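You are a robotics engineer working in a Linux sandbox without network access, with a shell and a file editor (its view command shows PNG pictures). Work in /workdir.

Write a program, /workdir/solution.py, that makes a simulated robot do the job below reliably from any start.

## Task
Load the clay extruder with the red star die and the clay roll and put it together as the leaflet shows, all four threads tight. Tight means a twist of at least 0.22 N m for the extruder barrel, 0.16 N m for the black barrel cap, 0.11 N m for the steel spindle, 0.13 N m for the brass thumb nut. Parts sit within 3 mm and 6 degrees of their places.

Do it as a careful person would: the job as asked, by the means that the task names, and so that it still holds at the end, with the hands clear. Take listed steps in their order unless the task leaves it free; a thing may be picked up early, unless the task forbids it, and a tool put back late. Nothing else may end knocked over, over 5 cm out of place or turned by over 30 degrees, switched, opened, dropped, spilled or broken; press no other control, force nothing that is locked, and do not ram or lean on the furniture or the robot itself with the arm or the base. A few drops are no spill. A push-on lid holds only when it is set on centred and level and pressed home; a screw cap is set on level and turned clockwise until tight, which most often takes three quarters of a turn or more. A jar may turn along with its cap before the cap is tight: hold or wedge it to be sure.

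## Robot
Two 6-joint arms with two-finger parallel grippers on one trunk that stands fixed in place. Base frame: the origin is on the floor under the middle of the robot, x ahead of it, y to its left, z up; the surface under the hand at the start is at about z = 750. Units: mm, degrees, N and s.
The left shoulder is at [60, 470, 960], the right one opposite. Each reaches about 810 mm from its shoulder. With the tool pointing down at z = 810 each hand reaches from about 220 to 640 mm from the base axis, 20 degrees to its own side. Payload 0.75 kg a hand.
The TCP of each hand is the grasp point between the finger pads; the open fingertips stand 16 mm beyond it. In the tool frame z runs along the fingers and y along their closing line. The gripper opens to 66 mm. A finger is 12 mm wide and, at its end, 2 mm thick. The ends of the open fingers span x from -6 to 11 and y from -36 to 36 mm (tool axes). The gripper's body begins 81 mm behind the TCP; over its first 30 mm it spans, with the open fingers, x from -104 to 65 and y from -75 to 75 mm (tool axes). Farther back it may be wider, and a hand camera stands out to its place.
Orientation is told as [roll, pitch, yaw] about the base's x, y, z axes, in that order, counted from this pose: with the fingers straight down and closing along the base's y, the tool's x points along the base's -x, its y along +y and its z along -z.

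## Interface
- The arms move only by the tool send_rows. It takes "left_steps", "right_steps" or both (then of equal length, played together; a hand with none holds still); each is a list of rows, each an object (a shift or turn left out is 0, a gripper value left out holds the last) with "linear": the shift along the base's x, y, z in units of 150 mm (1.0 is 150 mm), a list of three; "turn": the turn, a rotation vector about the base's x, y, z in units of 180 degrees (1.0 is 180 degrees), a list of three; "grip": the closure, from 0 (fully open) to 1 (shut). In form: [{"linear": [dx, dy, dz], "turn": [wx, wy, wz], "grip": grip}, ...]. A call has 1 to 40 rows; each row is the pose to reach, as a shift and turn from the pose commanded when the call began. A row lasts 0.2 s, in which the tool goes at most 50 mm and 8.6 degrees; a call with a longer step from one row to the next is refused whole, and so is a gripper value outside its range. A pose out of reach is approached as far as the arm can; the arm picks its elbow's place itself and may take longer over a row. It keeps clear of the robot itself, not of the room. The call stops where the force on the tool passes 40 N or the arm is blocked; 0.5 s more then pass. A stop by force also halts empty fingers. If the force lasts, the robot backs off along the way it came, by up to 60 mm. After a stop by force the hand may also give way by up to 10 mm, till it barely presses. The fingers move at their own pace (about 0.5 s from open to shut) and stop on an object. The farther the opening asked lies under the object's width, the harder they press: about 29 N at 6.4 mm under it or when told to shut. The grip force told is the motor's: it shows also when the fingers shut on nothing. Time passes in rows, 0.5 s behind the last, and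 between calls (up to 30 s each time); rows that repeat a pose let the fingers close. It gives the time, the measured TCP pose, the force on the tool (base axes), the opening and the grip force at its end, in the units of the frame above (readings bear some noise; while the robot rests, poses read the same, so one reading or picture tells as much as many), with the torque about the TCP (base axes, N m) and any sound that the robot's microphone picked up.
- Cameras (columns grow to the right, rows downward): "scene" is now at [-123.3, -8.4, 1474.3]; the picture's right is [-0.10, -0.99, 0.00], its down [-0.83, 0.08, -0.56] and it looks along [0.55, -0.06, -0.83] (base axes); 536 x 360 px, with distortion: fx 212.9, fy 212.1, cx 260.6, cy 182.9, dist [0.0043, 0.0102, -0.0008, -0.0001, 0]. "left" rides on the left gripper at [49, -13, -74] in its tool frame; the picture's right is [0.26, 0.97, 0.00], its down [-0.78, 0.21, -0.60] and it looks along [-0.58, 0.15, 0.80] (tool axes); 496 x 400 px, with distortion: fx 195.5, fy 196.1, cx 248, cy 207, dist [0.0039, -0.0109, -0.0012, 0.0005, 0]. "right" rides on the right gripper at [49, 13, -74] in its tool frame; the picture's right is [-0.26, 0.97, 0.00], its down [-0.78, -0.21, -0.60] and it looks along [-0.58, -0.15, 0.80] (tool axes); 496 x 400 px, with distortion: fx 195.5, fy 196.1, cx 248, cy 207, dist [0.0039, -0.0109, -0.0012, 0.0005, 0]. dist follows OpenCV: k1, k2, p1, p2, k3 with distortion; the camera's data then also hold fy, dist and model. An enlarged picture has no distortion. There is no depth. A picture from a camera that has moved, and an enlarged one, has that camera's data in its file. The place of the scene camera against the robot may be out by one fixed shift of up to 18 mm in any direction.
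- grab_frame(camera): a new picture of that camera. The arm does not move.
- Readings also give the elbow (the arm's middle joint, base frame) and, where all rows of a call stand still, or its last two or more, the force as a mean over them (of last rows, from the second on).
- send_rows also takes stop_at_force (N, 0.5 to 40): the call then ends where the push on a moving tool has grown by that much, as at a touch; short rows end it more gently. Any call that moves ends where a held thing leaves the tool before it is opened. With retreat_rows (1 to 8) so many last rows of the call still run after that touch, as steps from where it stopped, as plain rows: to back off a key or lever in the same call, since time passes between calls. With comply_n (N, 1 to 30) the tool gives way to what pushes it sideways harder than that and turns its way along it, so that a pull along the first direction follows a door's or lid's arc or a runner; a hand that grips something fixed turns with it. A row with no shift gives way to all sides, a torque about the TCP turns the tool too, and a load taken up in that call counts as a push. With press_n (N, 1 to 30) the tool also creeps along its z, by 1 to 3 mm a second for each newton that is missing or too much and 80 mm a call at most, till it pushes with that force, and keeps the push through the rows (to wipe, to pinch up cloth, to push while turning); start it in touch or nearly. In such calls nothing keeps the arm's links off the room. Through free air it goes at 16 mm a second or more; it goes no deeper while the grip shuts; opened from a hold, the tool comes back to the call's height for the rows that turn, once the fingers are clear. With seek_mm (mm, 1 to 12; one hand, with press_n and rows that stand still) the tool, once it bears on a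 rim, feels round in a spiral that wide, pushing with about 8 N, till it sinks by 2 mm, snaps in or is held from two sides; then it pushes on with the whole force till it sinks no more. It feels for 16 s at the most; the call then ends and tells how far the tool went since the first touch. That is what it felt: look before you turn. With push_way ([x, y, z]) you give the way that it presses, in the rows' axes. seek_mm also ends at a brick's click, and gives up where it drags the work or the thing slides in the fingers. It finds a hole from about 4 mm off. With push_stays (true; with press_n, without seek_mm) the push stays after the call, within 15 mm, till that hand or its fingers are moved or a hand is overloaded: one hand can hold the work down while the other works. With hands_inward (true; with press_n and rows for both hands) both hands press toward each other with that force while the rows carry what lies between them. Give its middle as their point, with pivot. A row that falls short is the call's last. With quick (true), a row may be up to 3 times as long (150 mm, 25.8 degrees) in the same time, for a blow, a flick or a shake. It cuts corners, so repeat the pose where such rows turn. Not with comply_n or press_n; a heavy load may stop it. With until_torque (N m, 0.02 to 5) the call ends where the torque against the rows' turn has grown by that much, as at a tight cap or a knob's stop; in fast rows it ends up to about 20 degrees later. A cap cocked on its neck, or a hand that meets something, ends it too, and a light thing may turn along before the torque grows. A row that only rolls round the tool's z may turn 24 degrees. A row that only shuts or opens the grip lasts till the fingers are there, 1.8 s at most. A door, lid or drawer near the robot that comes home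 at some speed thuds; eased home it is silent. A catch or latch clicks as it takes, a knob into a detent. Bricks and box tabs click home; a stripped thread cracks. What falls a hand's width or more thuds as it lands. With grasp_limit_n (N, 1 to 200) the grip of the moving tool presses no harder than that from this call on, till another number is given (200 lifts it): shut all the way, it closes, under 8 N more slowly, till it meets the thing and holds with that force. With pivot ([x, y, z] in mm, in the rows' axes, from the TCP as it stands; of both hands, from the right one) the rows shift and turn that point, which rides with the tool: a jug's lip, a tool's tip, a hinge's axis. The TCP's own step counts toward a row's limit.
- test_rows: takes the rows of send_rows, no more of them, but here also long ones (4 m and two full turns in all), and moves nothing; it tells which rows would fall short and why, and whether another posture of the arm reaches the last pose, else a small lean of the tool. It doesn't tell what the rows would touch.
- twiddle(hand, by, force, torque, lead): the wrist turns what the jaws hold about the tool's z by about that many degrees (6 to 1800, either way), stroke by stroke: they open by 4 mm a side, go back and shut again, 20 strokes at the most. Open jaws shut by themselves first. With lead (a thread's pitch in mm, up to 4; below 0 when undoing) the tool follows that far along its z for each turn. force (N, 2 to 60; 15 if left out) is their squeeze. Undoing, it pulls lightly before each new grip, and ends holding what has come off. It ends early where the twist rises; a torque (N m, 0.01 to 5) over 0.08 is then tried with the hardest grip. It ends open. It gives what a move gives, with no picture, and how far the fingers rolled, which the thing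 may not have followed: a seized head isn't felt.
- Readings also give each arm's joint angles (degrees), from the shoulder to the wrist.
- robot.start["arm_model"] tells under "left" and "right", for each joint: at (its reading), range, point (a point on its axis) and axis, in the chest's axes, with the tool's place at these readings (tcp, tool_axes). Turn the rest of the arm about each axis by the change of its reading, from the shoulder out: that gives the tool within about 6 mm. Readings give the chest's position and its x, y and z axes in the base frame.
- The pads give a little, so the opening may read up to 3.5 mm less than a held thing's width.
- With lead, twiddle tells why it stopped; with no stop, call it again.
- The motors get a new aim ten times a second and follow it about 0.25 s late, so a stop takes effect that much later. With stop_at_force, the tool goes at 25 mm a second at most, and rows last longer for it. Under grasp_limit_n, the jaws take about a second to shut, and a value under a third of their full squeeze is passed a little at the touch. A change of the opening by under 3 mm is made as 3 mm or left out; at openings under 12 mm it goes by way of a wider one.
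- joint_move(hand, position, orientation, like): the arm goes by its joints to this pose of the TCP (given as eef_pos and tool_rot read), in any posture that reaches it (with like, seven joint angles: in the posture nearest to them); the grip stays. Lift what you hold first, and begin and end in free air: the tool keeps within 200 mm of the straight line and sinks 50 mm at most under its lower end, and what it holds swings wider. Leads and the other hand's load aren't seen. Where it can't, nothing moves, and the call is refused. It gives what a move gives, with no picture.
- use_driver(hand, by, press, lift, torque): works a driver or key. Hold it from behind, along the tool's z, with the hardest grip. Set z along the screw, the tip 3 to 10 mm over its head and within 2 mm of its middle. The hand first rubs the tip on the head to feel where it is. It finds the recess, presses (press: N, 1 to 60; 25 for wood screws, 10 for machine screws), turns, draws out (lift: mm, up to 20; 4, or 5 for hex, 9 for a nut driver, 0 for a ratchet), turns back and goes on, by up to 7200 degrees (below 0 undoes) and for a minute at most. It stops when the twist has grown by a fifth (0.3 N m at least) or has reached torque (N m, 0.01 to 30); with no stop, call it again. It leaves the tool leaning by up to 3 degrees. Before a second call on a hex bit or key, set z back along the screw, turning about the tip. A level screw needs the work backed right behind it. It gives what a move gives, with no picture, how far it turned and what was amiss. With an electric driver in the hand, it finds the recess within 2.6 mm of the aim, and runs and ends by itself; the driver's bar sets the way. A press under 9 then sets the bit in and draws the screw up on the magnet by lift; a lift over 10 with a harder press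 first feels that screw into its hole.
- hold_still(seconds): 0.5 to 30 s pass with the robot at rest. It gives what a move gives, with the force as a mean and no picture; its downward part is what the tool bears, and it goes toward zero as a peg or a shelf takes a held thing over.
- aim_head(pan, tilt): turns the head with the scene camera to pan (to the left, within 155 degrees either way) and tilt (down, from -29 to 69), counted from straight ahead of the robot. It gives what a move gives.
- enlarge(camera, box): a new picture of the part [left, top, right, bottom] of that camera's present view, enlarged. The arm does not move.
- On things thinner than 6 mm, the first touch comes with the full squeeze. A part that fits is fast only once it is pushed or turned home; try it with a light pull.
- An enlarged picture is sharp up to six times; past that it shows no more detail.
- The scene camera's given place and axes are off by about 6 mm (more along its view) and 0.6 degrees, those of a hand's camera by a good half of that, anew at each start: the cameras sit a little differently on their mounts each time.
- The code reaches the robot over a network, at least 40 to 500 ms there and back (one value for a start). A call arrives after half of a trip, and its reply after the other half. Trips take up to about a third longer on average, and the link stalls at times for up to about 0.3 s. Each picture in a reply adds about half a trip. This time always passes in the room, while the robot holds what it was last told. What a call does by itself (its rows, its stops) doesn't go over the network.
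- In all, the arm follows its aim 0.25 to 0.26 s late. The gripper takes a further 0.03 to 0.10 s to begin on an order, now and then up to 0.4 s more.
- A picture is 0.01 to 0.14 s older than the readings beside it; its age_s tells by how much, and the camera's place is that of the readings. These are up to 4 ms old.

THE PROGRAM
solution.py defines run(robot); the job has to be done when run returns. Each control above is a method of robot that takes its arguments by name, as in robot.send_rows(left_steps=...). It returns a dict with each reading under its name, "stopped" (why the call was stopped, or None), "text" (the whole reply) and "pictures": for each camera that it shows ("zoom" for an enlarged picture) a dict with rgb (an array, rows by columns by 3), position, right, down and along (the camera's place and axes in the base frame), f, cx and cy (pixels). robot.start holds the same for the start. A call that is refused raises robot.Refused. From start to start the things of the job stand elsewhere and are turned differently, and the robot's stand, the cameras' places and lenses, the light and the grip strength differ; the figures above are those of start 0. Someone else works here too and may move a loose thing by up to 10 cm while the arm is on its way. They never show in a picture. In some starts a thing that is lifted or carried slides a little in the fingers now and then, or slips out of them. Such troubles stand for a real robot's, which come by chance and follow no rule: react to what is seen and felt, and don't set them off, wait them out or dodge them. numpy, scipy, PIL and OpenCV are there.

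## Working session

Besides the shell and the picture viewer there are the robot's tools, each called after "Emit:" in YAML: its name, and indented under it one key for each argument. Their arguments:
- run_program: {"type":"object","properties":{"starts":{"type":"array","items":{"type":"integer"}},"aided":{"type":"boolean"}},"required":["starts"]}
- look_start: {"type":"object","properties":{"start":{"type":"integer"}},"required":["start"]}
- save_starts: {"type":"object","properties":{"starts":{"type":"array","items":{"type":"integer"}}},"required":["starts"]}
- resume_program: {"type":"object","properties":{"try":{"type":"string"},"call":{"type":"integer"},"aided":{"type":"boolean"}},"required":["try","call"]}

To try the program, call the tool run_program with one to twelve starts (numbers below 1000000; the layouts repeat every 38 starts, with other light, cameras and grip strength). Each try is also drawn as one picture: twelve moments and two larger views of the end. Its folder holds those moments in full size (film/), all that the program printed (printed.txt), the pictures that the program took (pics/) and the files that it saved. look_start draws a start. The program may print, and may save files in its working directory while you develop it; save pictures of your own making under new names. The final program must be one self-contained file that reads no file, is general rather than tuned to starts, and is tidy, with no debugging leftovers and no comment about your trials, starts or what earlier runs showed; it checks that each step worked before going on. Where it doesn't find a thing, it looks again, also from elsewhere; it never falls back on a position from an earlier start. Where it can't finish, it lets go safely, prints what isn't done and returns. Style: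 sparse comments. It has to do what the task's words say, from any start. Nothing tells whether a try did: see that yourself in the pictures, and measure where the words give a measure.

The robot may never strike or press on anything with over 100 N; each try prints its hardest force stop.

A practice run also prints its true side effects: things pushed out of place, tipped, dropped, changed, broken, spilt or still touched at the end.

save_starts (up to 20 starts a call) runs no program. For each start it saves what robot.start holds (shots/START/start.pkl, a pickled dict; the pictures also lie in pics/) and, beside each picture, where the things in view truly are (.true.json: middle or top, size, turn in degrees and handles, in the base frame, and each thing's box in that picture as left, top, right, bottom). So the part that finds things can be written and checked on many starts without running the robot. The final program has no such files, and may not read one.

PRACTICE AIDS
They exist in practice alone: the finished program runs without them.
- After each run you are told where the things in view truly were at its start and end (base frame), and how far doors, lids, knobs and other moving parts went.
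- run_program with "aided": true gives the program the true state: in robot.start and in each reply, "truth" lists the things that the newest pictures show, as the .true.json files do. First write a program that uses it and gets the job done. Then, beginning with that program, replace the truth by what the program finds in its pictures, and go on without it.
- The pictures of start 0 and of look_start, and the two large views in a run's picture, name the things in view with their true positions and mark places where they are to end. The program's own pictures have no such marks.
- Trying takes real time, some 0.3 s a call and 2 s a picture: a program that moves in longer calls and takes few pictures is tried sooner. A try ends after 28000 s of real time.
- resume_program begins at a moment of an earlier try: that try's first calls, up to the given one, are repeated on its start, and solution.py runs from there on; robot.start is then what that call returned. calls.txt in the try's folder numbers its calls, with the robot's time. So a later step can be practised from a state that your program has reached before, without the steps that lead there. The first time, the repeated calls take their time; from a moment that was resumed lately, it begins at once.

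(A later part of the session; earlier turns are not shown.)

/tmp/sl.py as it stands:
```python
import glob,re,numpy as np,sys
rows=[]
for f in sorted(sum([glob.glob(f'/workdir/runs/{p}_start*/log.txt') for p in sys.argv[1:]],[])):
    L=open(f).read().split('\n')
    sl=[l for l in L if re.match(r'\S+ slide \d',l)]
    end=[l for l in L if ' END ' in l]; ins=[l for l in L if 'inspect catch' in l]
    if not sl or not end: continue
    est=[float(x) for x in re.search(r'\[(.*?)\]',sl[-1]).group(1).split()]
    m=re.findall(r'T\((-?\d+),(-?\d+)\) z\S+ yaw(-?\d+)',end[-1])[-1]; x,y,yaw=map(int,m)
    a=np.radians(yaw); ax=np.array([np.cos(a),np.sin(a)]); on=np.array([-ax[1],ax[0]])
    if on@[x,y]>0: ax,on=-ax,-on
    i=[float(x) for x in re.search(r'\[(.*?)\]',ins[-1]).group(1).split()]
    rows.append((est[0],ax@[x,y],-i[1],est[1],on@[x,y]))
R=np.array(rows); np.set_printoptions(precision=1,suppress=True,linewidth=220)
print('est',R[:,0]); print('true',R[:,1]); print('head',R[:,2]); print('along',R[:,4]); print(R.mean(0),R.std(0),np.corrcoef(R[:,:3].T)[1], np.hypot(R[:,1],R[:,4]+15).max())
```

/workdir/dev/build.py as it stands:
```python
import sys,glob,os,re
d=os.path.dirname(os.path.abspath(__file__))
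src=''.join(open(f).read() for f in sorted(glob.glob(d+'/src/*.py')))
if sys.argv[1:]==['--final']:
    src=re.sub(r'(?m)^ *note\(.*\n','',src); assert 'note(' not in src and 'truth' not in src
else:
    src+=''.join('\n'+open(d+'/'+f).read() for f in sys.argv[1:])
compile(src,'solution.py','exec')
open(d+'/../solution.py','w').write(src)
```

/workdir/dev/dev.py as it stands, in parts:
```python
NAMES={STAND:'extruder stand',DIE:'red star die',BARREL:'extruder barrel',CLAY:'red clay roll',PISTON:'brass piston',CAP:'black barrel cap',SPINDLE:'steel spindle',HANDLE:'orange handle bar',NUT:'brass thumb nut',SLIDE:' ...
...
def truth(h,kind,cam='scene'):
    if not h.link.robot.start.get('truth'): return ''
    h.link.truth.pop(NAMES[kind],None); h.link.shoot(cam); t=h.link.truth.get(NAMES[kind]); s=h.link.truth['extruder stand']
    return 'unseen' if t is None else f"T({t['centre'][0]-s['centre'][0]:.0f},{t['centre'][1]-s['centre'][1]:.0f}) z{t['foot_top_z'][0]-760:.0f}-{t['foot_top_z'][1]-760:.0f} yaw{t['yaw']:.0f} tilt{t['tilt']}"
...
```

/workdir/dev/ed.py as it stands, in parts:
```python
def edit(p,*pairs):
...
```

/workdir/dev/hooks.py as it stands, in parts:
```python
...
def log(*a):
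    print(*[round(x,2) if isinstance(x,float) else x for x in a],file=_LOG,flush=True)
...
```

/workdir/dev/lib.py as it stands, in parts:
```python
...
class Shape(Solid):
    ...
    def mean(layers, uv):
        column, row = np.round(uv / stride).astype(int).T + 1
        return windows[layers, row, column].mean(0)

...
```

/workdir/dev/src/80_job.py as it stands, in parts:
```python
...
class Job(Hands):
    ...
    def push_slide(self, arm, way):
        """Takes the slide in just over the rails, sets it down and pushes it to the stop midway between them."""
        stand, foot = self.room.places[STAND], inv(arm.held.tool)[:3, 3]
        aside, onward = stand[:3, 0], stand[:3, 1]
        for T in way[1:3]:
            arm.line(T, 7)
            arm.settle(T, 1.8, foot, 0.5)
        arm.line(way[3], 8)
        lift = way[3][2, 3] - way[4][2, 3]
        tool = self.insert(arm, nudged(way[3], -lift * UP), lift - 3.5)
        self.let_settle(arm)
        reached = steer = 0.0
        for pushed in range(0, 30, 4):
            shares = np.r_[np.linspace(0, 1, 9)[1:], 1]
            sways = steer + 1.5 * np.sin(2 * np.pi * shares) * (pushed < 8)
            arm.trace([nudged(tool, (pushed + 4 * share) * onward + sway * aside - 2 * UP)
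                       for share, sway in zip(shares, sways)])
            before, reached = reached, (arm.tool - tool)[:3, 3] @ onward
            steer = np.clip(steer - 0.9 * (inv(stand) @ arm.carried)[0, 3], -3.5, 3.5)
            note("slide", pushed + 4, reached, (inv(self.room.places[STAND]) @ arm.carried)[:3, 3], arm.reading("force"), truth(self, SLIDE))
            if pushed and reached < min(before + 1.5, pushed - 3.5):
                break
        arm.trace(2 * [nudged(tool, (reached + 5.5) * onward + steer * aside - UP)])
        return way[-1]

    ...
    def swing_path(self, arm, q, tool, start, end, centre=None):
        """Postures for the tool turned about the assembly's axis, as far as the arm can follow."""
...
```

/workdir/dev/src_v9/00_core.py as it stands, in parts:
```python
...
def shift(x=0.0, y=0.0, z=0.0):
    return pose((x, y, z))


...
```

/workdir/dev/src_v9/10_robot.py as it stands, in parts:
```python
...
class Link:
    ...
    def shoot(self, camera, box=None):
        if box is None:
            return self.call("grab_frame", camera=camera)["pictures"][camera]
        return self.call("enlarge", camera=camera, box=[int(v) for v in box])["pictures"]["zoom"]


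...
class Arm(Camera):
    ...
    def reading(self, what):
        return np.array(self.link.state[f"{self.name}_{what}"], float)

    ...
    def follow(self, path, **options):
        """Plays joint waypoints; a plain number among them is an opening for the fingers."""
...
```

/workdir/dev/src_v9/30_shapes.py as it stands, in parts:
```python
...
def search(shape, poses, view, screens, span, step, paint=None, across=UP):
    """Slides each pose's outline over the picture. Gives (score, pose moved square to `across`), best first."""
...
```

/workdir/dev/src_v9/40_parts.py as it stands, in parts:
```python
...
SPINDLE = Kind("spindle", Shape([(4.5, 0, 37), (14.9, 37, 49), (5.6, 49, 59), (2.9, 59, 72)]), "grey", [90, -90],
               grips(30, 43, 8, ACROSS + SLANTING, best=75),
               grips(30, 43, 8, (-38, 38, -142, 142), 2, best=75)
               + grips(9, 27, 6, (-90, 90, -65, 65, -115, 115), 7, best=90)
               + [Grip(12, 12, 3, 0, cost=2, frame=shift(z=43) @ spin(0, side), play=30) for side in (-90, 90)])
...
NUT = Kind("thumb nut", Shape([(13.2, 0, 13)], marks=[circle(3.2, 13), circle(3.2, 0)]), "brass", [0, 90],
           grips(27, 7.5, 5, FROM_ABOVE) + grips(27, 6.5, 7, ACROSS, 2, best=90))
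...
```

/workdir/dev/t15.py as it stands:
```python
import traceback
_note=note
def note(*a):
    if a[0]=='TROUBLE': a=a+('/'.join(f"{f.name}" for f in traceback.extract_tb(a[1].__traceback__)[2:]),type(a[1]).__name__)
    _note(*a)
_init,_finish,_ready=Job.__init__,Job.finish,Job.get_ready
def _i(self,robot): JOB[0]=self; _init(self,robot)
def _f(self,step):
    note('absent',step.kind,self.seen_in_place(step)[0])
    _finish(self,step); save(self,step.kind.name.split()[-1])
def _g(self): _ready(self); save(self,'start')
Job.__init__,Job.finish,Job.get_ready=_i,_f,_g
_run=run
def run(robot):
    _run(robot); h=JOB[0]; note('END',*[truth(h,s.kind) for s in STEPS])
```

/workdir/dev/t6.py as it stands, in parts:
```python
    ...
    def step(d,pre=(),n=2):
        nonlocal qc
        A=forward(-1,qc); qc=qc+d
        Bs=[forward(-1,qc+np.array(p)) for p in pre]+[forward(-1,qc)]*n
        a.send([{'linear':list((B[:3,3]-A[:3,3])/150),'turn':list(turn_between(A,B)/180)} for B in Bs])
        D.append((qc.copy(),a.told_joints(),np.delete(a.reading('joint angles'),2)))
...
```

```bash
cd /workdir/dev; python3 - <<'EOF'
from ed import edit
edit('80_job.py',("min(before + 1.5, pushed - 3.5)","min(before + 1.5, pushed - 5)"),("for pushed in range(0, 30, 4):","for pushed in range(0, 34, 4):"))
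EOF
rm -rf src_v9; cp -r src src_v9; python3 build.py --final; cd ..; awk 'length>120' solution.py | wc -l; wc solution.py; python3 -m pyflakes solution.py 2>/dev/null | head; grep -n "open(\|pickle\|truth\|import " solution.py; sed -n 1,160p solution.py
```

```text
0
  2270  13700 112356 solution.py
2:import contextlib
3:import copy
4:import functools
5:import itertools
7:import cv2
8:import numpy as np
9:from scipy.ndimage import gaussian_filter1d
10:from scipy.optimize import least_squares
11:from scipy.sparse.csgraph import dijkstra
12:from scipy.spatial import ConvexHull
13:from scipy.spatial.transform import Rotation
"""Loads and assembles the clay extruder. Lengths are in mm, angles in degrees."""
import contextlib
import copy
import functools
import itertools

import cv2
import numpy as np
from scipy.ndimage import gaussian_filter1d
from scipy.optimize import least_squares
from scipy.sparse.csgraph import dijkstra
from scipy.spatial import ConvexHull
from scipy.spatial.transform import Rotation

TABLE_Z, BOARD_Z = 750.0, 760.0
BOARD_HALF = np.array([160.0, 400.0])
UP = np.array([0.0, 0.0, 1.0])


class Trouble(Exception):
    """A step did not work."""


def retrying(action, arguments):
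    """Calls the action with one argument after the other till it works."""
    for argument in arguments:
        try:
            return action(argument)
        except (Trouble, ValueError, LookupError, cv2.error) as trouble:
            print(f"Setback: {trouble}.")
            last = trouble
    raise Trouble(last)


def first(pair):
    return pair[0]


# ---------------------------------------------------------------- geometry

def pose(at=(0, 0, 0), turn=(0, 0, 0)):
    T = np.eye(4)
    T[:3, :3] = cv2.Rodrigues(np.radians(np.array(turn, float)))[0]
    T[:3, 3] = at
    return T


def shift(x=0.0, y=0.0, z=0.0):
    return pose((x, y, z))


def spin(axis, angle):
    """Turn about the x (0), y (1) or z (2) axis; the angle may be an array."""
    a = np.radians(angle)
    T = np.zeros(np.shape(a) + (4, 4))
    i, j = (axis + 1) % 3, (axis + 2) % 3
    T[..., 3, 3] = T[..., axis, axis] = 1
    T[..., i, i] = T[..., j, j] = np.cos(a)
    T[..., j, i] = np.sin(a)
    T[..., i, j] = -np.sin(a)
    return T


def inv(T):
    return np.linalg.inv(T)


def carry(T, points):
    return np.asarray(points, float) @ T[:3, :3].T + T[:3, 3]


def turn_between(A, B):
    return Rotation.from_matrix(B[:3, :3] @ A[:3, :3].T).as_rotvec(degrees=True)


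def nudged(T, by=(0, 0, 0), turn=(0, 0, 0), about=None):
    """T turned about a point (its own origin by default) and shifted, in base axes."""
    about = T[:3, 3] if about is None else np.asarray(about, float)
    return pose(about + by, turn) @ pose(-about) @ T


def norm(v):
    return np.linalg.norm(v, axis=-1)


def unit(v):
    return v / np.maximum(norm(v), 1e-9)[..., None]


def wrap(angle, period=360.0):
    return (angle + period / 2) % period - period / 2


def angle_between(a, b):
    return np.degrees(np.arccos(np.clip(np.sum(unit(a) * unit(b), -1), -1, 1)))


def heading(v):
    return np.degrees(np.arctan2(v[1], v[0]))


# ---------------------------------------------------------------- arm kinematics

TOOL_DOWN = spin(1, 180.0)
UPPER, CRANK, FOREARM, HAND = 300.0, 60.0, 300.0, 199.6
JOINT_LOW = np.array([-175.0, -104, 2, -175, -105, -175])
JOINT_HIGH = np.array([175.0, 70, 178, 175, 126, 175])


def shoulder(side):
    return np.array([60.0, 470.0 * side, 960.0])


def links(side, q):
    """Frames at the shoulder, elbow, wrist and TCP."""
    q = np.moveaxis(np.asarray(q, float), -1, 0)
    upper = pose(shoulder(side)) @ spin(2, -side * q[0]) @ spin(1, q[1])
    elbow = upper @ shift(CRANK, 0, UPPER) @ spin(1, q[2])
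    wrist = elbow @ shift(z=FOREARM) @ spin(2, -side * q[3]) @ spin(1, q[4])
    return upper, elbow, wrist, wrist @ spin(2, -side * q[5]) @ shift(z=HAND)


def forward(side, q):
    return links(side, q)[3]


def inverse(side, T):
    """Both wrist postures for each pose, shape (..., 2, 6); NaN where out of reach."""
    d = T[..., :3, 3] - HAND * T[..., :3, 2] - shoulder(side)
    upper, crank = np.hypot(CRANK, UPPER), np.degrees(np.arctan2(CRANK, UPPER))
    cos = (norm(d) ** 2 - upper ** 2 - FOREARM ** 2) / (2 * upper * FOREARM)
    bend = np.arccos(np.clip(cos, -1, 1))
    swing = np.degrees(np.arctan2(d[..., 1], d[..., 0]))
    lean = np.degrees(np.arctan2(norm(d[..., :2]), d[..., 2])
                      - np.arctan2(FOREARM * np.sin(bend), upper + FOREARM * np.cos(bend)))
    bend = np.degrees(bend)
    M = spin(1, -lean - bend) @ spin(2, -swing) @ T
    roll = np.degrees(np.arctan2(M[..., 1, 2], M[..., 0, 2]))
    pitch = np.degrees(np.arccos(np.clip(M[..., 2, 2], -1, 1)))
    twist = np.degrees(np.arctan2(M[..., 2, 1], -M[..., 2, 0]))
    q = np.stack([np.stack([-side * swing, lean - crank, bend + crank, wrap(-side * roll + flip),
                            sign * pitch, wrap(-side * twist + flip)], -1)
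                  for sign, flip in ((1, 0), (-1, 180))], -2)
    return np.where((np.abs(cos) <= 1)[..., None, None], q, np.nan)


def nearest_posture(side, T, near):
    both = near + wrap(inverse(side, T) - near)
    return both[np.argmin(np.abs(both - near).sum(-1))]


def droop(side, q):
    """How far the joints give under the arm's own weight."""
    _, elbow, wrist, tool = links(side, q)
    out = unit((wrist[:3, 3] - shoulder(side)) * [1, 1, 0])
    e, w, t = ((T[:3, 3] - shoulder(side)) @ out for T in (elbow, wrist, tool @ shift(z=-120)))
    return np.array([0, 1.33 * (e + t) + 0.7 * w, 0.66 * (w - e) + 1.25 * (t - e), 0, 0, 0]) / 1000


# ---------------------------------------------------------------- robot
```

```bash
cd /workdir/dev; grep -l "until_torque" *.py; cat t16.py; echo ----; cat t14.py; echo ---; cat src/40_parts.py; python3 - <<'EOF'
import glob,re,numpy as np
for d in sorted(glob.glob('/workdir/runs/039_start*')+glob.glob('/workdir/runs/04[01]_start*')):
    L=open(d+'/log.txt').read().split('\n'); out=[]; cur=[]
    for l in L:
        m=re.match(r'\S+ stroke (\S+) (\S+) (\S+) (\S+)',l)
        if m and float(m[1])<25: cur.append((float(m[1]),float(m[4])))
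        if ' inspect ' in l and cur:
            f=np.array(cur); out.append(f"{l.split()[2][:4]}{l.split()[3][:3] if l.split()[3].isalpha() else ''}: n{len(f)} max{f[:,1].max():.2f} last4 {f[-4:,1].mean():.2f}"); cur=[]
    g=[l.split()[3] for l in L if re.match(r'\S+ shut ',l)]
    print(d[14:],max(map(float,g)),' | '.join(out))
EOF
```

```text
_grip=Arm.grip
def _g(self,width,**k):
    h=JOB[0]
    def pics(tag):
        kind=SPINDLE
        v=self.wide(); T=h.room.places[kind]
        v2=self.close_up(carry(self.tool,block_corners(-15,15,-22,22,0,30)))
        snap(v2,[(kind.shape,T)],tag); 
        v3=h.head.close_up(carry(T,kind.shape.corners)); snap(v3,[(kind.shape,T)],tag+'s')
        t=true_place(h.link,h.board,kind)
        note(tag,'true mid in tool',carry(inv(self.tool)@t,kind.shape.middle),'model',carry(inv(self.tool)@T,kind.shape.middle),h.link.truth[NAMES[kind]])
    if width==0: pics('before')
    _grip(self,width,**k)
    if width==0: pics('after')
Arm.grip=_g
def run(robot):
    h=cont(robot,'037_start54/cap')
    try: h.fetch(STEPS[5])
    except Trouble as t: note(t)
----
def run(robot):
    link=Link(robot); L,R=Arm(link,'left'),Arm(link,'right'); out=[]
    for a,other in ((L,R),(R,L)):
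        other.swing(other.postures(shift(300,470*other.side,1020)@TOOL_DOWN)[0])
        for q in ([55,33,66,5,45,5],[65,20,90,-30,70,60])[:1 if a is R else 2]:
            q=np.array(q,float); a.swing(q); c0=nearest_posture(a.side,a.aim,q); rec=[]
            seq=np.r_[np.arange(1,7),np.arange(5,-7,-1),np.arange(-5,4),np.arange(2,-4,-1)]
            for k in seq:
                c=c0+k*np.array([.2,.3,.3,.2,.2,.2])*[1,1,-1,1,1,1]; T=forward(a.side,c)
                row={"linear":list((T[:3,3]-a.aim[:3,3])/150),"turn":list(turn_between(a.aim,T)/180)}
                a.send([row]); a.aim=T; r1=a.told_joints()
                a.rest(); rec.append((c,r1,a.told_joints(),droop(a.side,q)))
            out.append(np.array(rec))
    pickle.dump(out,open('hy.pkl','wb'))
---


# ---------------------------------------------------------------- the parts, each with z up as assembled

class Grip:
    """The fingers close along the part's y, on its point (x, 0, height), and their tips reach beyond that point."""

    def __init__(self, width, height, reach, pitch, x=0.0, cost=0.0, frame=np.eye(4), play=16):
        self.width, self.pitch, self.cost = width, pitch, cost
        self.opening = min(Arm.OPEN, width + play)
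        self.kind = None
        self.tool = (frame @ shift(x, 0, height) @ spin(1, pitch) @ TOOL_DOWN
                     @ shift(-2.5 * abs(np.sin(np.radians(pitch))), 0, reach - FINGER_TIP))

    def measured(self, tool, place):
        """This grip as it has come out."""
        grip = copy.copy(self)
        grip.tool = inv(place) @ tool
        return grip

    def fits(self, width):
        return abs(width - self.width + 1.2) < 2.8


class Kind:
    """A part. Rests are the tilts at which it can lie; spare grips serve only to move it to a handier spot."""

    def __init__(self, name, shape, colour, rests, grips=(), spare=(), period=0, squeeze=200.0):
        self.name, self.shape, self.colour = name, shape, colour
        self.grips, self.spare = [*grips, *spare], spare
        self.period, self.squeeze = period, squeeze
        self.rests = [self.resting(tilt) for tilt in rests]
        self.turns = spin(2, np.arange(0, 360, period or 15))
        for grip in self.grips:
            grip.kind = self

    def lyings(self, spot, rests):
        """Poses with the middle at that spot, turned every way."""
        turns = [spin(2, yaw) @ rest for rest in rests for yaw in (
            [0] if self.upright(rest) else np.arange(0, self.period or 360, 6))]
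        return [pose(spot - carry(T, self.shape.middle)) @ T for T in turns]

    def distance(self, A, B):
        return norm(carry(A, self.shape.middle) - carry(B, self.shape.middle))

    def upright(self, T):
        """Whether this is a round thing that stands on an end."""
        return abs(T[2, 2]) > 0.99 and not self.period

    def resting(self, tilt):
        T = spin(1, tilt) @ pose(-self.shape.middle)
        return shift(z=-carry(T, self.shape.corners)[:, 2].min()) @ T


def grips(width, height, reach, pitches, cost=0.0, x=0.0, best=0):
    """A fan of grips; leaning ones sit higher, so that the fingertips stay level."""
    return [Grip(width, height + 3 * abs(np.sin(np.radians(2 * pitch))), reach, pitch, x,
                 cost + abs(abs(pitch) - best) / 30) for pitch in pitches]


FINGER_TIP = 16.0
FROM_ABOVE = (0, -15, 15, -28, 28, -40, -52)
LEANING = (-28, -40, -52)
ACROSS = (-90, 90, -75, 75, -60, 60, -105, 105, -120, 120)
SLANTING = (-45, 45, -135, 135)
FROM_BELOW = (180, 160, -160, 135, -135)

STAND = Kind("stand", Shape(
    [(20, 62, 74), (7, 12, 52, 49), (7, 12, 52, -49)],
    [(-79.6, 79.6, -60, 60, 0, 12), (-59.7, 59.7, -28, 28, 52, 62), (28, 34, -40.5, 40.5, 12, 17),
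     (-34, -28, -40.5, 40.5, 12, 17), (-34, 34, 40.5, 46, 12, 19.5)],
    [circle(11.7, 74), circle(10.2, 72.5)], 2), "green", [0], period=360)
DIE = Kind("red star die", Shape([(18.6, 8, 18), (9.6, 0, 8)]), "red", [0, 180, 90, 42],
           grips(37, 14, 5, FROM_ABOVE) + grips(37, 13, 7, ACROSS + FROM_BELOW, 2, best=90))
BARREL = Kind("barrel", Shape([(26, 0, 26), (18, 26, 92)], marks=[circle(20.9, 0), circle(14.7, 92)]), "grey",
              [97, 0, 180], grips(36, 50, 10, ACROSS, best=80) + grips(36, 72, 10, ACROSS, 0.7, best=80)
              + grips(36, 78, 10, FROM_ABOVE, 0.5) + grips(36, 66, 5, SLANTING + (-90, 90), 3, best=90))
CLAY = Kind("clay roll", Shape([(13.9, 2, 54), (12, 0, 56)], marks=[circle(12, 0), circle(12, 56)], rims=False),
            "clay", [0, 90], grips(28, 48, 6, FROM_ABOVE) + grips(28, 38, 8, ACROSS, 1, best=75), squeeze=4.0)
PISTON = Kind("piston", Shape([(14.5, 0, 12), (7, 12, 24)]), "brass", [0, 90, 112, 180],
              grips(14, 19, 5, (0, -15, 15, 28)) + grips(14, 19.5, 5, LEANING, x=2.5)
              + grips(29, 7, 7, ACROSS + FROM_BELOW, 2, best=90))
CAP = Kind("barrel cap", Shape([(23.9, 0, 33), (10.9, 33, 40)], [], [circle(6.8, 40), circle(18.8, 0)], 0.8), "black",
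           [0, 90, 180], grips(48, 22, 9, FROM_ABOVE) + grips(48, 18, 10, ACROSS + FROM_BELOW, 2, best=90))
SPINDLE = Kind("spindle", Shape([(4.5, 0, 37), (14.9, 37, 49), (5.6, 49, 59), (2.9, 59, 72)]), "grey", [90, -90],
               grips(30, 43, 8, ACROSS + SLANTING, best=75),
               grips(30, 43, 8, (-38, 38, -142, 142), 2, best=75)
               + grips(9, 27, 6, (-90, 90, -65, 65, -115, 115), 7, best=90)
               + [Grip(12, 12, 3, 0, cost=2, frame=shift(z=43) @ spin(0, side), play=30) for side in (-90, 90)])
HANDLE = Kind("handle bar", Shape([], [(-55, 55, -11, 11, 0, 12.3)], [rectangle(-5.4, 5.4, -5.4, 5.4, 12.3)], 1.2),
              "orange", [0], [grip for pitches, cost, x in (
                  ((0, -15, 15, 28, 34), 0, 0), ((-28,), 1, 0), ((28, 34), 1.5, -18), ((34,), 3, -32), ((-40,), 4, -18),
                  ((-40, -52), 6, -32), ((-52,), 9, -42)) for grip in grips(22, 7, 5, pitches, cost, x)], period=180)
NUT = Kind("thumb nut", Shape([(13.2, 0, 13)], marks=[circle(3.2, 13), circle(3.2, 0)]), "brass", [0, 90],
           grips(27, 7.5, 5, FROM_ABOVE) + grips(27, 6.5, 7, ACROSS, 2, best=90))
SLIDE = Kind("catch slide", Shape([], [(-55.2, 55.2, -27, 27, 0, 16.3)], [rectangle(-51.2, 51.2, -23, 23, 16)], 2.4),
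             "white", [0], grips(54, 10.5, 5, (-28, -40), x=-46) + grips(54, 10.5, 5, (-52,), 1, x=-46),
             grips(54, 9, 5, FROM_ABOVE), period=180)
BLUE_DIE = Kind("blue die", DIE.shape, "blue", [0])
YELLOW_DIE = Kind("yellow die", DIE.shape, "yellow", [0])
BRIDGE = Solid([STAND.shape.pieces[k] for k in (0, 1, 2, 4)])
SQUARE_CORNERS, SQUARE_EDGES = tapered_square((4.9, 49), (4.9, 58), (3.1, 60.6))
SQUARE = detail(Solid([SQUARE_CORNERS, drum_corners(2.9, 59, 72)]),
                Shape([], [(-5, 5, -5, 5, 49, 61)], SQUARE_EDGES, rims=False))
LOOKALIKES = {PISTON: NUT, NUT: PISTON}
LOOSE = (SLIDE, HANDLE, BLUE_DIE, YELLOW_DIE, DIE, CLAY, CAP, BARREL, NUT, PISTON, SPINDLE)
039_start130 22.4 barr: n6 max0.34 last4 0.27 | barrcap: n6 max0.40 last4 0.23 | spin: n10 max0.23 last4 0.13 | thumnut: n11 max0.18 last4 0.12
039_start39 33.6 barr: n6 max0.66 last4 0.35 | barrcap: n6 max0.72 last4 0.42 | spin: n8 max0.34 last4 0.11 | thumnut: n8 max0.25 last4 0.19
039_start40 33.3 barr: n12 max0.57 last4 0.32 | barrcap: n6 max0.48 last4 0.37 | spin: n6 max0.24 last4 0.17 | thumnut: n9 max0.26 last4 0.15
039_start41 28.4 barr: n12 max0.40 last4 0.32 | barrcap: n6 max0.63 last4 0.37 | spin: n7 max0.27 last4 0.14 | thumnut: n21 max0.17 last4 0.11
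039_start42 30.3 barr: n6 max0.55 last4 0.32 | barrcap: n6 max0.59 last4 0.44 | spin: n6 max0.29 last4 0.12 | thumnut: n7 max0.33 last4 0.17
039_start46 33.4 barr: n12 max0.43 last4 0.28 | barrcap: n6 max0.69 last4 0.35 | spin: n6 max0.33 last4 0.15 | thumnut: n9 max0.26 last4 0.19
039_start49 21.2 barr: n7 max0.58 last4 0.38 | barrcap: n6 max0.67 last4 0.46 | spin: n6 max0.20 last4 0.13 | thumnut: n8 max0.19 last4 0.13
039_start50 29.2 barr: n7 max0.39 last4 0.34 | barrcap: n7 max0.68 last4 0.34 | spin: n7 max0.27 last4 0.19 | thumnut: n10 max0.23 last4 0.18
039_start52 31.5 barr: n6 max0.46 last4 0.36 | barrcap: n6 max0.55 last4 0.47 | spin: n6 max0.29 last4 0.17 | thumnut: n8 max0.22 last4 0.14
039_start92 26.4 barr: n6 max0.51 last4 0.32 | barrcap: n6 max0.39 last4 0.26 | spin: n7 max0.25 last4 0.11 | thumnut: n14 max0.21 last4 0.09
039_start94 30.3 barr: n6 max0.61 last4 0.50 | barrcap: n6 max0.48 last4 0.25 | spin: n7 max0.36 last4 0.16 | thumnut: n8 max0.22 last4 0.17
039_start95 34.0 barr: n6 max0.56 last4 0.43 | barrcap: n6 max0.89 last4 0.58 | spin: n6 max0.29 last4 0.15 | thumnut: n8 max0.22 last4 0.20
040_start81 33.5 barr: n6 max0.75 last4 0.41 | barrcap: n7 max0.62 last4 0.30 | spin: n6 max0.39 last4 0.22 | thumnut: n9 max0.24 last4 0.17
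040_start83 29.4 barr: n6 max0.45 last4 0.36 | barrcap: n6 max0.51 last4 0.35 | spin: n7 max0.32 last4 0.16 | thumnut: n7 max0.25 last4 0.17
040_start89 33.3 barr: n6 max0.70 last4 0.38 | barrcap: n6 max0.59 last4 0.44 | spin: n6 max0.36 last4 0.17 | thumnut: n10 max0.28 last4 0.22
040_start93 33.6 barr: n6 max0.81 last4 0.52 | barrcap: n6 max0.83 last4 0.53 | spin: n6 max0.42 last4 0.25 | thumnut: n6 max0.26 last4 0.17
041_start121 27.5 barr: n6 max0.66 last4 0.37 | barrcap: n11 max0.52 last4 0.30 | spin: n6 max0.26 last4 0.14 | thumnut: n8 max0.28 last4 0.14
041_start127 23.1 barr: n7 max0.58 last4 0.39 | barrcap: n6 max0.47 last4 0.36 | spin: n8 max0.31 last4 0.18 | thumnut: n13 max0.22 last4 0.11
041_start132 33.4 barr: n6 max0.62 last4 0.45 | barrcap: n6 max0.56 last4 0.33 | spin: n7 max0.46 last4 0.23 | thumnut: n7 max0.19 last4 0.15
041_start87 33.3 barr: n6 max0.68 last4 0.44 | barrcap: n6 max0.82 last4 0.57 | spin: n6 max0.32 last4 0.19 | thumnut: n6 max0.29 last4 0.21
```

```bash
cd /workdir/dev; cat > t18.py <<'EOF'
_tight,_th=Job.tight,Job.thread_height
def probe(L,step,factors,tag):
    h,arm,grip,tool,angle=L['self'],L['arm'],L['grip'],L['tool'],L['angle']
    def yaw():
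        h.link.shoot('scene'); h.link.shoot(arm.name); return h.link.truth[NAMES[step.kind]]['yaw']
    for k in factors:
        back=h.swing_path(arm,arm.joints,tool,-angle,0)
        arm.follow([grip.opening]+back+back[-1:]+[0])
        pre=h.swing_path(arm,arm.joints,shift(z=-1.5)@tool,0,0); arm.follow(pre*2)
        y0=yaw(); turning=h.swing_path(arm,arm.joints,shift(z=-1.5)@tool,0,-10)+h.swing_path(arm,arm.joints,shift(z=-1.5)@tool,-10,-20)
        try: arm.follow(turning+2*turning[-1:],until_torque=k*step.torque); stopped='-'
        except Trouble as t: stopped=str(t)[:130]
        angle=20.0
        note('measure',tag,step.kind,k*step.torque,arm.reading('gripper_force'),y0,yaw(),stopped)
    back=h.swing_path(arm,arm.joints,tool,-angle,-L['angle']); arm.follow([grip.opening]+back+back[-1:]+[0])
def _t(step,felt):
    r=_tight(step,felt)
    if r: probe(sys._getframe(1).f_locals,step,(1,1.25,1.5,1.8,2.2) if step.kind in(NUT,SPINDLE) else (1,1.5),'tight')
    return r
Job.tight=staticmethod(_t)
_note2=note; _DONE=set()
def note(*a):
    _note2(*a)
    if a[0]=='stroke':
        L=sys._getframe(1).f_locals; step=L['step']
        if step.kind in(NUT,SPINDLE) and step.kind not in _DONE and L['self'].to_turn<700:
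            _DONE.add(step.kind); probe(L,step,(1,1,1),'free'); L['self'].to_turn-=60
EOF
python3 build.py hooks.py dev.py t15.py t18.py
```

```text
(no output)
```

Emit:
run_program:
  starts: [130,49]
  aided: true

```text
start 130: the program ran to its end; ended at 1617 s after 1081 calls; force stops 0; side effects: none; picture: runs/043_start130/film.png
truly, at the start (base frame, mm): extruder stand middle [600.0, 30.0, 797.0], turned -90.0 degrees; red star die middle [366.0, 251.0, 760.0], turned 138.0 degrees; red clay roll middle [501.0, 336.0, 788.0], turned 102.0 degrees; brass piston middle [649.0, 194.0, 772.0], turned -16.0 degrees; orange handle bar middle [412.0, -206.0, 766.0], turned 163.0 degrees; white catch slide middle [460.0, 84.0, 768.0], turned -22.0 degrees; extruder barrel middle [610.0, 253.0, 783.0], turned -90.0 degrees; black barrel cap middle [514.0, -106.0, 780.0], turned -69.0 degrees; steel spindle middle [726.0, -267.0, 765.0], turned 105.0 degrees; brass thumb nut middle [368.0, -2.0, 762.0], turned -91.0 degrees; blue round die middle [445.0, 190.0, 769.0], turned -90.0 degrees; yellow square die middle [445.0, 340.0, 769.0], turned -90.0 degrees; extruder ware board middle [540.0, 30.0, 763.0], turned -90.0 degrees
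truly, at the end (base frame, mm): extruder stand middle [603.0, 26.0, 797.0], turned -91.0 degrees; orange handle bar middle [603.0, 26.0, 979.0], turned -167.0 degrees; white catch slide middle [588.0, 26.0, 780.0], turned 89.0 degrees; extruder barrel middle [603.0, 26.0, 868.0], turned 99.0 degrees; black barrel cap middle [603.0, 26.0, 923.0], turned -45.0 degrees; steel spindle middle [603.0, 26.0, 960.0], turned 17.0 degrees; brass thumb nut middle [603.0, 26.0, 991.0], turned 15.0 degrees; yellow square die middle [446.0, 339.0, 769.0], turned -90.0 degrees; blue round die middle [446.0, 189.0, 769.0], turned -90.0 degrees
Setback: the spindle is not where it was.
The extruder is loaded and put together.

start 49: the program ran to its end; ended at 1541 s after 996 calls; force stops 0; side effects: none; picture: runs/043_start49/film.png
truly, at the start (base frame, mm): extruder stand middle [442.0, -337.0, 797.0], turned -169.0 degrees; red star die middle [458.0, 114.0, 769.0], turned 125.0 degrees; red clay roll middle [274.0, -90.0, 788.0], turned 94.0 degrees; brass piston middle [405.0, 185.0, 772.0], turned -35.0 degrees; orange handle bar middle [312.0, -177.0, 766.0], turned -77.0 degrees; white catch slide middle [344.0, 45.0, 768.0], turned -152.0 degrees; extruder barrel middle [545.0, 257.0, 783.0], turned 90.0 degrees; black barrel cap middle [485.0, -217.0, 780.0], turned -106.0 degrees; steel spindle middle [375.0, -151.0, 775.0], turned 139.0 degrees; brass thumb nut middle [376.0, -222.0, 766.0], turned -6.0 degrees; extruder ware board middle [428.0, -21.0, 763.0], turned -89.0 degrees; blue round die middle [331.0, 138.0, 769.0], turned -89.0 degrees; yellow square die middle [330.0, 288.0, 769.0], turned -89.0 degrees; extruder leaflet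 middle [727.0, 17.0, 883.0], turned -95.0 degrees
truly, at the end (base frame, mm): extruder stand middle [442.0, -337.0, 797.0], turned -169.0 degrees; red star die middle [441.0, -337.0, 835.0], turned -48.0 degrees; red clay roll middle [442.0, -336.0, 872.0], turned 57.0 degrees; brass piston middle [442.0, -337.0, 912.0], turned 18.0 degrees; orange handle bar middle [442.0, -337.0, 979.0], turned -147.0 degrees; white catch slide middle [439.0, -322.0, 780.0], turned 11.0 degrees; extruder barrel middle [442.0, -337.0, 868.0], turned -131.0 degrees; black barrel cap middle [442.0, -337.0, 923.0], turned -121.0 degrees; steel spindle middle [442.0, -337.0, 960.0], turned -148.0 degrees; brass thumb nut middle [442.0, -337.0, 991.0], turned -39.0 degrees; yellow square die middle [330.0, 288.0, 769.0], turned -89.0 degrees; blue round die middle [331.0, 138.0, 769.0], turned -89.0 degrees
The extruder is loaded and put together.
```

```bash
cd /workdir/dev; for d in ../runs/043_start*; do echo == $d; grep -E " measure |inspect (bar|spi|thu)" $d/log.txt | cut -c1-220; done; python3 /tmp/sl.py 043
```

```text
== ../runs/043_start130
245|383 measure tight barrel 0.22 21.4 108.0 107.0 the left arm: stopped in row 5 (left hand): the torque grew by the amount asked; the commanded pose is now the measured one
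252|390 measure tight barrel 0.33 21.8 107.0 107.0 the left arm: stopped in row 5 (left hand): the torque grew by the amount asked; the commanded pose is now the measured one
269|402 inspect barrel 0.97 [0.2  0.4  2.35] -0.01 T(0,0) z62-155 yaw108 tilt0
482|694 measure tight barrel cap 0.16 22.6 -45.0 -42.0 the left arm: stopped in row 2 (left hand): the torque grew by the amount asked; the commanded pose is now the measured one
489|700 measure tight barrel cap 0.24 21.2 -41.0 -44.0 the left arm: stopped in row 4 (left hand): the torque grew by the amount asked; the commanded pose is now the measured one
506|715 inspect barrel cap 0.99 [-0.03 -0.07 -0.4 ] -0.0 T(0,0) z143-183 yaw-44 tilt0
630|920 measure free spindle 0.11 22.2 -26.0 -47.0 -
637|926 measure free spindle 0.11 22.2 -46.0 -66.0 -
644|933 measure free spindle 0.11 21.8 -67.0 -87.0 -
682|1022 measure tight spindle 0.11 22.0 17.0 17.0 the left arm: stopped in row 3 (left hand): the torque grew by the amount asked; the commanded pose is now the measured one
689|1027 measure tight spindle 0.14 21.9 17.0 18.0 the left arm: stopped in row 3 (left hand): the torque grew by the amount asked; the commanded pose is now the measured one
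696|1034 measure tight spindle 0.17 22.1 17.0 17.0 -
703|1040 measure tight spindle 0.2 21.9 17.0 17.0 -
710|1047 measure tight spindle 0.24 21.9 17.0 17.0 -
733|1065 inspect spindle 0.94 [ 0.38  1.06 -0.25] -17.26 T(0,0) z165-236 yaw17 tilt0
896|1373 measure free thumb nut 0.13 21.9 -29.0 -49.0 -
903|1380 measure free thumb nut 0.13 22.3 -49.0 -68.0 -
910|1386 measure free thumb nut 0.13 21.9 -68.0 -88.0 -
951|1489 measure tight thumb nut 0.13 22.0 23.0 23.0 the left arm: stopped in row 3 (left hand): the torque grew by the amount asked; the commanded pose is now the measured one
958|1498 measure tight thumb nut 0.16 22.1 22.0 22.0 -
965|1504 measure tight thumb nut 0.2 21.9 22.0 17.0 -
972|1512 measure tight thumb nut 0.23 22.3 18.0 16.0 -
979|1519 measure tight thumb nut 0.29 21.8 16.0 15.0 -
995|1530 inspect thumb nut 0.96 [-0.08 -0.03 -0.74] -0.0 T(0,0) z225-238 yaw15 tilt0
== ../runs/043_start49
261|411 measure tight barrel 0.22 20.4 -123.0 -123.0 the right arm: stopped in row 3 (right hand): the torque grew by the amount asked; the commanded pose is now the measured one
268|419 measure tight barrel 0.33 21.1 -123.0 -123.0 the right arm: stopped in row 6 (right hand): the torque grew by the amount asked; the commanded pose is now the measured one
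284|430 inspect barrel 0.95 [-0.15  0.12  0.37] -0.01 T(0,0) z62-155 yaw-123 tilt0
511|766 measure tight barrel cap 0.16 21.1 -121.0 -117.0 the right arm: stopped in row 3 (right hand): the torque grew by the amount asked; the commanded pose is now the measured one
518|773 measure tight barrel cap 0.24 19.8 -117.0 -118.0 the right arm: stopped in row 3 (right hand): the torque grew by the amount asked; the commanded pose is now the measured one
534|786 inspect barrel cap 0.94 [ 0.14 -0.07  0.24] 0.0 T(0,0) z143-183 yaw-118 tilt0
609|928 measure free spindle 0.11 20.5 141.0 121.0 -
616|935 measure free spindle 0.11 21.5 120.0 101.0 -
623|944 measure free spindle 0.11 20.9 101.0 81.0 -
647|1016 measure tight spindle 0.11 21.1 -148.0 -143.0 the right arm: stopped in row 3 (right hand): the torque grew by the amount asked; the commanded pose is now the measured one
654|1024 measure tight spindle 0.14 20.8 -143.0 -148.0 the right arm: stopped in row 4 (right hand): the torque grew by the amount asked; the commanded pose is now the measured one
661|1032 measure tight spindle 0.17 21.7 -148.0 -148.0 the right arm: stopped in row 5 (right hand): the torque grew by the amount asked; the commanded pose is now the measured one
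668|1040 measure tight spindle 0.2 21.3 -148.0 -148.0 the right arm: stopped in row 5 (right hand): the torque grew by the amount asked; the commanded pose is now the measured one
675|1047 measure tight spindle 0.24 20.8 -148.0 -148.0 the right arm: stopped in row 5 (right hand): the torque grew by the amount asked; the commanded pose is now the measured one
697|1063 inspect spindle 0.79 [ 0.   -0.08 -1.18] -22.32 T(0,0) z165-236 yaw-148 tilt0
829|1307 measure free thumb nut 0.13 21.3 -106.0 -126.0 -
836|1315 measure free thumb nut 0.13 20.6 -126.0 -145.0 -
843|1323 measure free thumb nut 0.13 20.7 -145.0 -165.0 -
871|1400 measure tight thumb nut 0.13 21.0 -38.0 -38.0 -
878|1408 measure tight thumb nut 0.16 20.8 -38.0 -38.0 -
885|1417 measure tight thumb nut 0.2 21.0 -38.0 -39.0 -
892|1425 measure tight thumb nut 0.23 21.0 -39.0 -39.0 -
899|1433 measure tight thumb nut 0.29 20.8 -39.0 -39.0 -
915|1445 inspect thumb nut 0.95 [ 0.05 -0.01 -0.32] 0.0 T(0,0) z225-238 yaw-39 tilt0
est [1.1 0.1]
true [0.3 0.1]
head [ 1. -0.]
along [-15.  -15.3]
[  0.6   0.2   0.5 -13.  -15.1] [0.5 0.1 0.5 0.3 0.1] [1. 1. 1.] 0.30815234002387276
```

```bash
cd /workdir/dev; cat > /tmp/tq.py <<'EOF'
import glob,re,numpy as np,sys
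which=sys.argv[1]
for d in sorted(sum([glob.glob(f'/workdir/runs/{p}_start*') for p in sys.argv[2:]],[])):
    L=open(d+'/log.txt').read().split('\n'); cur=[]; pitch=''
    g=max(float(l.split()[3]) for l in L if re.match(r'\S+ shut ',l))
    for l in L:
        m=re.match(r'\S+ stroke (\S+) (\S+) (\S+) (\S+)',l); y=re.search(r'yaw(-?\d+)',l)
        if ' strokes ' in l: pitch=' '.join(l.split()[2:4])
        if m and y: cur.append((float(m[4]),int(y[1])))
        if ' inspect ' in l and cur:
            if which in l:
                print(d[14:].replace('_start','/'),g,pitch,' '.join(f'{(yy-cur[-1][1]+180)%360-180}:{int(round(100*f))}' for f,yy in cur))
            cur=[]
EOF
python3 /tmp/tq.py "thumb nut" 037 039 040 041 043; echo; python3 /tmp/tq.py "spindle" 039 041 043;  echo; python3 /tmp/tq.py "barrel cap" 039 043; echo; python3 /tmp/tq.py "inspect barrel 0" 039 043
```

```text
037/38 33.7 left -40 42:-4 31:-3 21:-2 12:4 3:20 3:12 2:15 0:24
037/43 29.5 left -40 24:-1 14:3 6:17 1:26 0:12 0:18
037/44 33.3 left -40 43:1 33:-6 23:-6 13:-2 4:21 1:13 0:17 0:26
037/45 31.5 right -40 41:4 31:2 21:-3 12:1 4:26 0:23 0:21
037/47 31.4 left -40 42:-1 32:-1 22:2 12:4 4:11 0:19 0:9 0:30
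037/48 23.7 right -40 31:1 21:0 11:5 4:7 1:5 1:10 0:12 0:3 0:9 0:10 0:21
037/51 33.5 left -40 59:0 49:1 38:-10 29:-12 18:-2 9:11 1:24 1:20 0:32
037/53 32.4 left -40 46:2 37:1 27:-2 17:4 11:1 6:6 0:22 0:2 0:18 0:18 0:9
037/55 33.3 left -40 35:-5 25:-1 15:2 6:11 1:15 1:17 0:27
037/56 33.2 right -52 32:1 22:0 13:8 6:19 1:15 1:-1 0:21 0:15 0:19
037/57 33.2 right -52 60:-2 51:7 41:2 31:-6 21:-7 13:6 9:14 5:20 0:33
039/130 22.4 left -52 36:-4 26:-1 16:8 8:-1 6:12 1:16 0:10 0:10 0:16 0:4 0:18
039/39 33.6 right -40 47:-3 37:0 28:2 18:-4 8:14 3:25 0:20 0:16
039/40 33.3 right -40 38:0 28:-1 18:3 8:14 2:12 2:5 1:26 1:12 0:16
039/41 28.4 left -28 29:-3 20:-4 10:6 8:4 3:10 3:1 2:10 2:10 2:8 2:14 2:10 1:16 1:13 1:0 1:9 1:-3 1:11 1:7 0:11 0:8 0:17
039/42 30.3 left -40 39:7 29:4 19:14 9:11 2:15 2:7 0:33
039/46 33.4 left -40 52:-1 42:-9 32:-6 22:5 15:10 15:7 12:26 4:24 0:17
039/49 21.2 right 0 30:-1 20:0 10:16 3:19 2:15 1:11 0:17 0:10
039/50 29.2 right -52 53:-3 43:-1 34:4 24:4 14:1 7:10 7:11 2:23 0:22 0:16
039/52 31.5 left -40 25:2 15:4 6:10 2:9 2:4 1:22 0:12 0:19
039/92 26.4 left -52 65:-2 55:-2 45:3 35:-5 25:-4 15:2 6:16 3:21 1:10 1:-1 1:20 1:-16 0:17 0:14
039/94 30.3 right -52 26:1 18:1 8:6 0:8 0:6 0:22 0:22 0:20
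039/95 34.0 right -40 35:-1 25:-22 15:2 8:7 6:13 1:22 1:22 0:22
040/81 33.5 left -40 43:-1 33:2 24:-1 14:13 9:6 3:11 0:24 0:11 0:23
040/83 29.4 right -40 29:3 19:0 9:12 2:17 1:7 1:25 0:19
040/89 33.3 left -40 63:4 53:-2 43:-19 33:-1 23:1 16:-4 13:19 5:28 1:25 0:17
040/93 33.6 left -40 27:-8 17:-1 7:11 5:8 3:24 0:26
041/121 27.5 right -40 22:2 13:15 4:21 1:10 1:7 1:12 1:10 0:28
041/127 23.1 left -28 11:14 3:13 1:5 1:15 1:15 1:-2 1:12 0:13 0:12 0:11 0:8 0:2 0:22
041/132 33.4 right -52 35:-2 25:5 16:7 9:19 6:17 2:12 0:14
041/87 33.3 right 0 34:-2 24:1 14:13 6:20 2:29 0:23
043/130 22.3 left -52 35:-8 25:1 16:4 10:13 4:12 1:10 0:10 0:18 0:11 0:7 0:8
043/49 21.3 right 0 29:1 19:2 9:13 3:16 3:8 2:18 1:16 0:26

039/130 22.4 left -90 19:4 9:9 0:10 0:5 0:-4 0:13 0:12 0:21 0:-2 0:23
039/39 33.6 right -90 25:-4 15:3 5:6 1:17 1:-8 0:20 0:-3 0:34
039/40 33.3 right -40 24:-2 14:8 4:14 0:12 0:24 0:17
039/41 28.4 left -28 18:0 8:11 0:17 0:2 0:27 0:9 0:17
039/42 30.3 left -40 30:9 20:0 10:10 0:9 0:1 0:29
039/46 33.4 left -40 31:2 22:5 11:6 2:12 0:8 0:33
039/49 21.2 right 0 21:12 12:12 8:4 2:16 0:20 0:11
039/50 29.2 left -90 32:-7 22:-5 12:2 3:18 3:10 3:27 0:22
039/52 31.5 left -40 21:4 11:14 2:11 0:21 0:7 0:29
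039/92 26.4 left -90 10:14 1:14 0:3 0:1 0:13 0:4 0:25
039/94 30.3 right -90 16:6 6:11 0:17 0:-2 0:14 0:16 0:36
039/95 34.0 right -90 29:0 19:3 9:4 0:14 0:12 0:29
041/121 27.5 right -40 17:12 7:19 0:21 0:1 0:26 0:10
041/127 23.1 left -40 29:4 19:-4 9:1 0:11 0:4 0:26 0:13 0:31
041/132 33.4 right -90 27:1 17:4 10:-1 5:4 0:26 0:16 0:46
041/87 33.3 right 0 24:3 14:16 4:19 0:15 0:32 0:11
043/130 22.3 left -90 44:-16 34:-12 24:-12 14:12 5:15 1:12 1:11 0:14 0:-11 0:9 0:3 0:21
043/49 21.3 right 0 25:6 15:18 5:21 0:18 0:11 0:34

039/130 22.4 left -90 30:6 20:2 11:1 2:21 1:40 0:28
039/39 33.6 right -40 36:-2 27:-4 17:14 7:24 0:72 0:59
039/40 33.3 right -40 29:6 19:11 8:6 1:48 0:48 0:46
039/41 28.4 left -15 25:11 15:13 6:23 2:29 0:63 0:34
039/42 30.3 left -28 35:5 24:14 15:22 4:41 1:55 0:59
039/46 33.4 left -28 33:5 23:13 13:20 3:28 2:23 0:69
039/49 21.2 right 0 29:6 19:19 10:24 2:40 1:54 0:67
039/50 29.2 left -40 53:-11 43:-5 33:7 23:14 14:18 4:34 0:68
039/52 31.5 left -40 24:5 14:4 4:46 2:39 2:55 0:48
039/92 26.4 left -90 27:8 17:7 7:5 4:23 1:37 0:39
039/94 30.3 right -90 37:0 27:1 17:6 7:6 2:40 0:48
039/95 34.0 right -40 31:-1 21:10 11:15 3:53 0:89 0:76
043/130 22.3 left -90 27:5 17:6 7:5 3:19 2:36 0:53
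043/49 21.3 right 0 28:4 19:18 9:22 3:40 2:56 0:68

039/130 22.4 left -40 21:-1 11:-4 2:26 0:34 0:28 0:19
039/39 33.6 right -40 32:9 22:-4 12:-2 3:44 1:66 0:32
039/40 33.3 right -15 80:0 70:-8 60:-7 49:-1 39:4 29:3 19:-3 9:4 4:34 1:57 1:-7 0:43
039/41 28.4 left 0 84:2 74:-5 64:4 54:0 44:-1 34:0 24:0 14:5 4:22 0:40 0:28 0:38
039/42 30.3 left -28 32:-2 22:-9 12:-7 3:37 0:44 0:55
039/46 33.4 left -28 84:1 74:1 64:-1 54:-6 44:-7 34:-4 24:-2 14:8 4:30 3:18 1:43 0:21
039/49 21.2 right 0 26:8 16:-1 6:8 2:19 1:50 0:24 0:58
039/50 29.2 left -40 34:6 24:2 14:0 4:32 1:33 1:39 0:33
039/52 31.5 left -28 24:-3 13:-5 4:19 3:34 0:46 0:46
039/92 26.4 left -40 25:4 15:0 4:24 1:51 1:23 0:30
039/94 30.3 right -40 20:-16 10:4 2:55 2:28 0:56 0:61
039/95 34.0 right -40 28:4 18:-2 8:13 2:46 1:55 0:56
043/130 22.3 left -40 23:-4 13:-1 3:18 0:38 0:28 0:33
043/49 21.3 right 0 27:2 17:1 6:8 1:58 0:43 0:30
```

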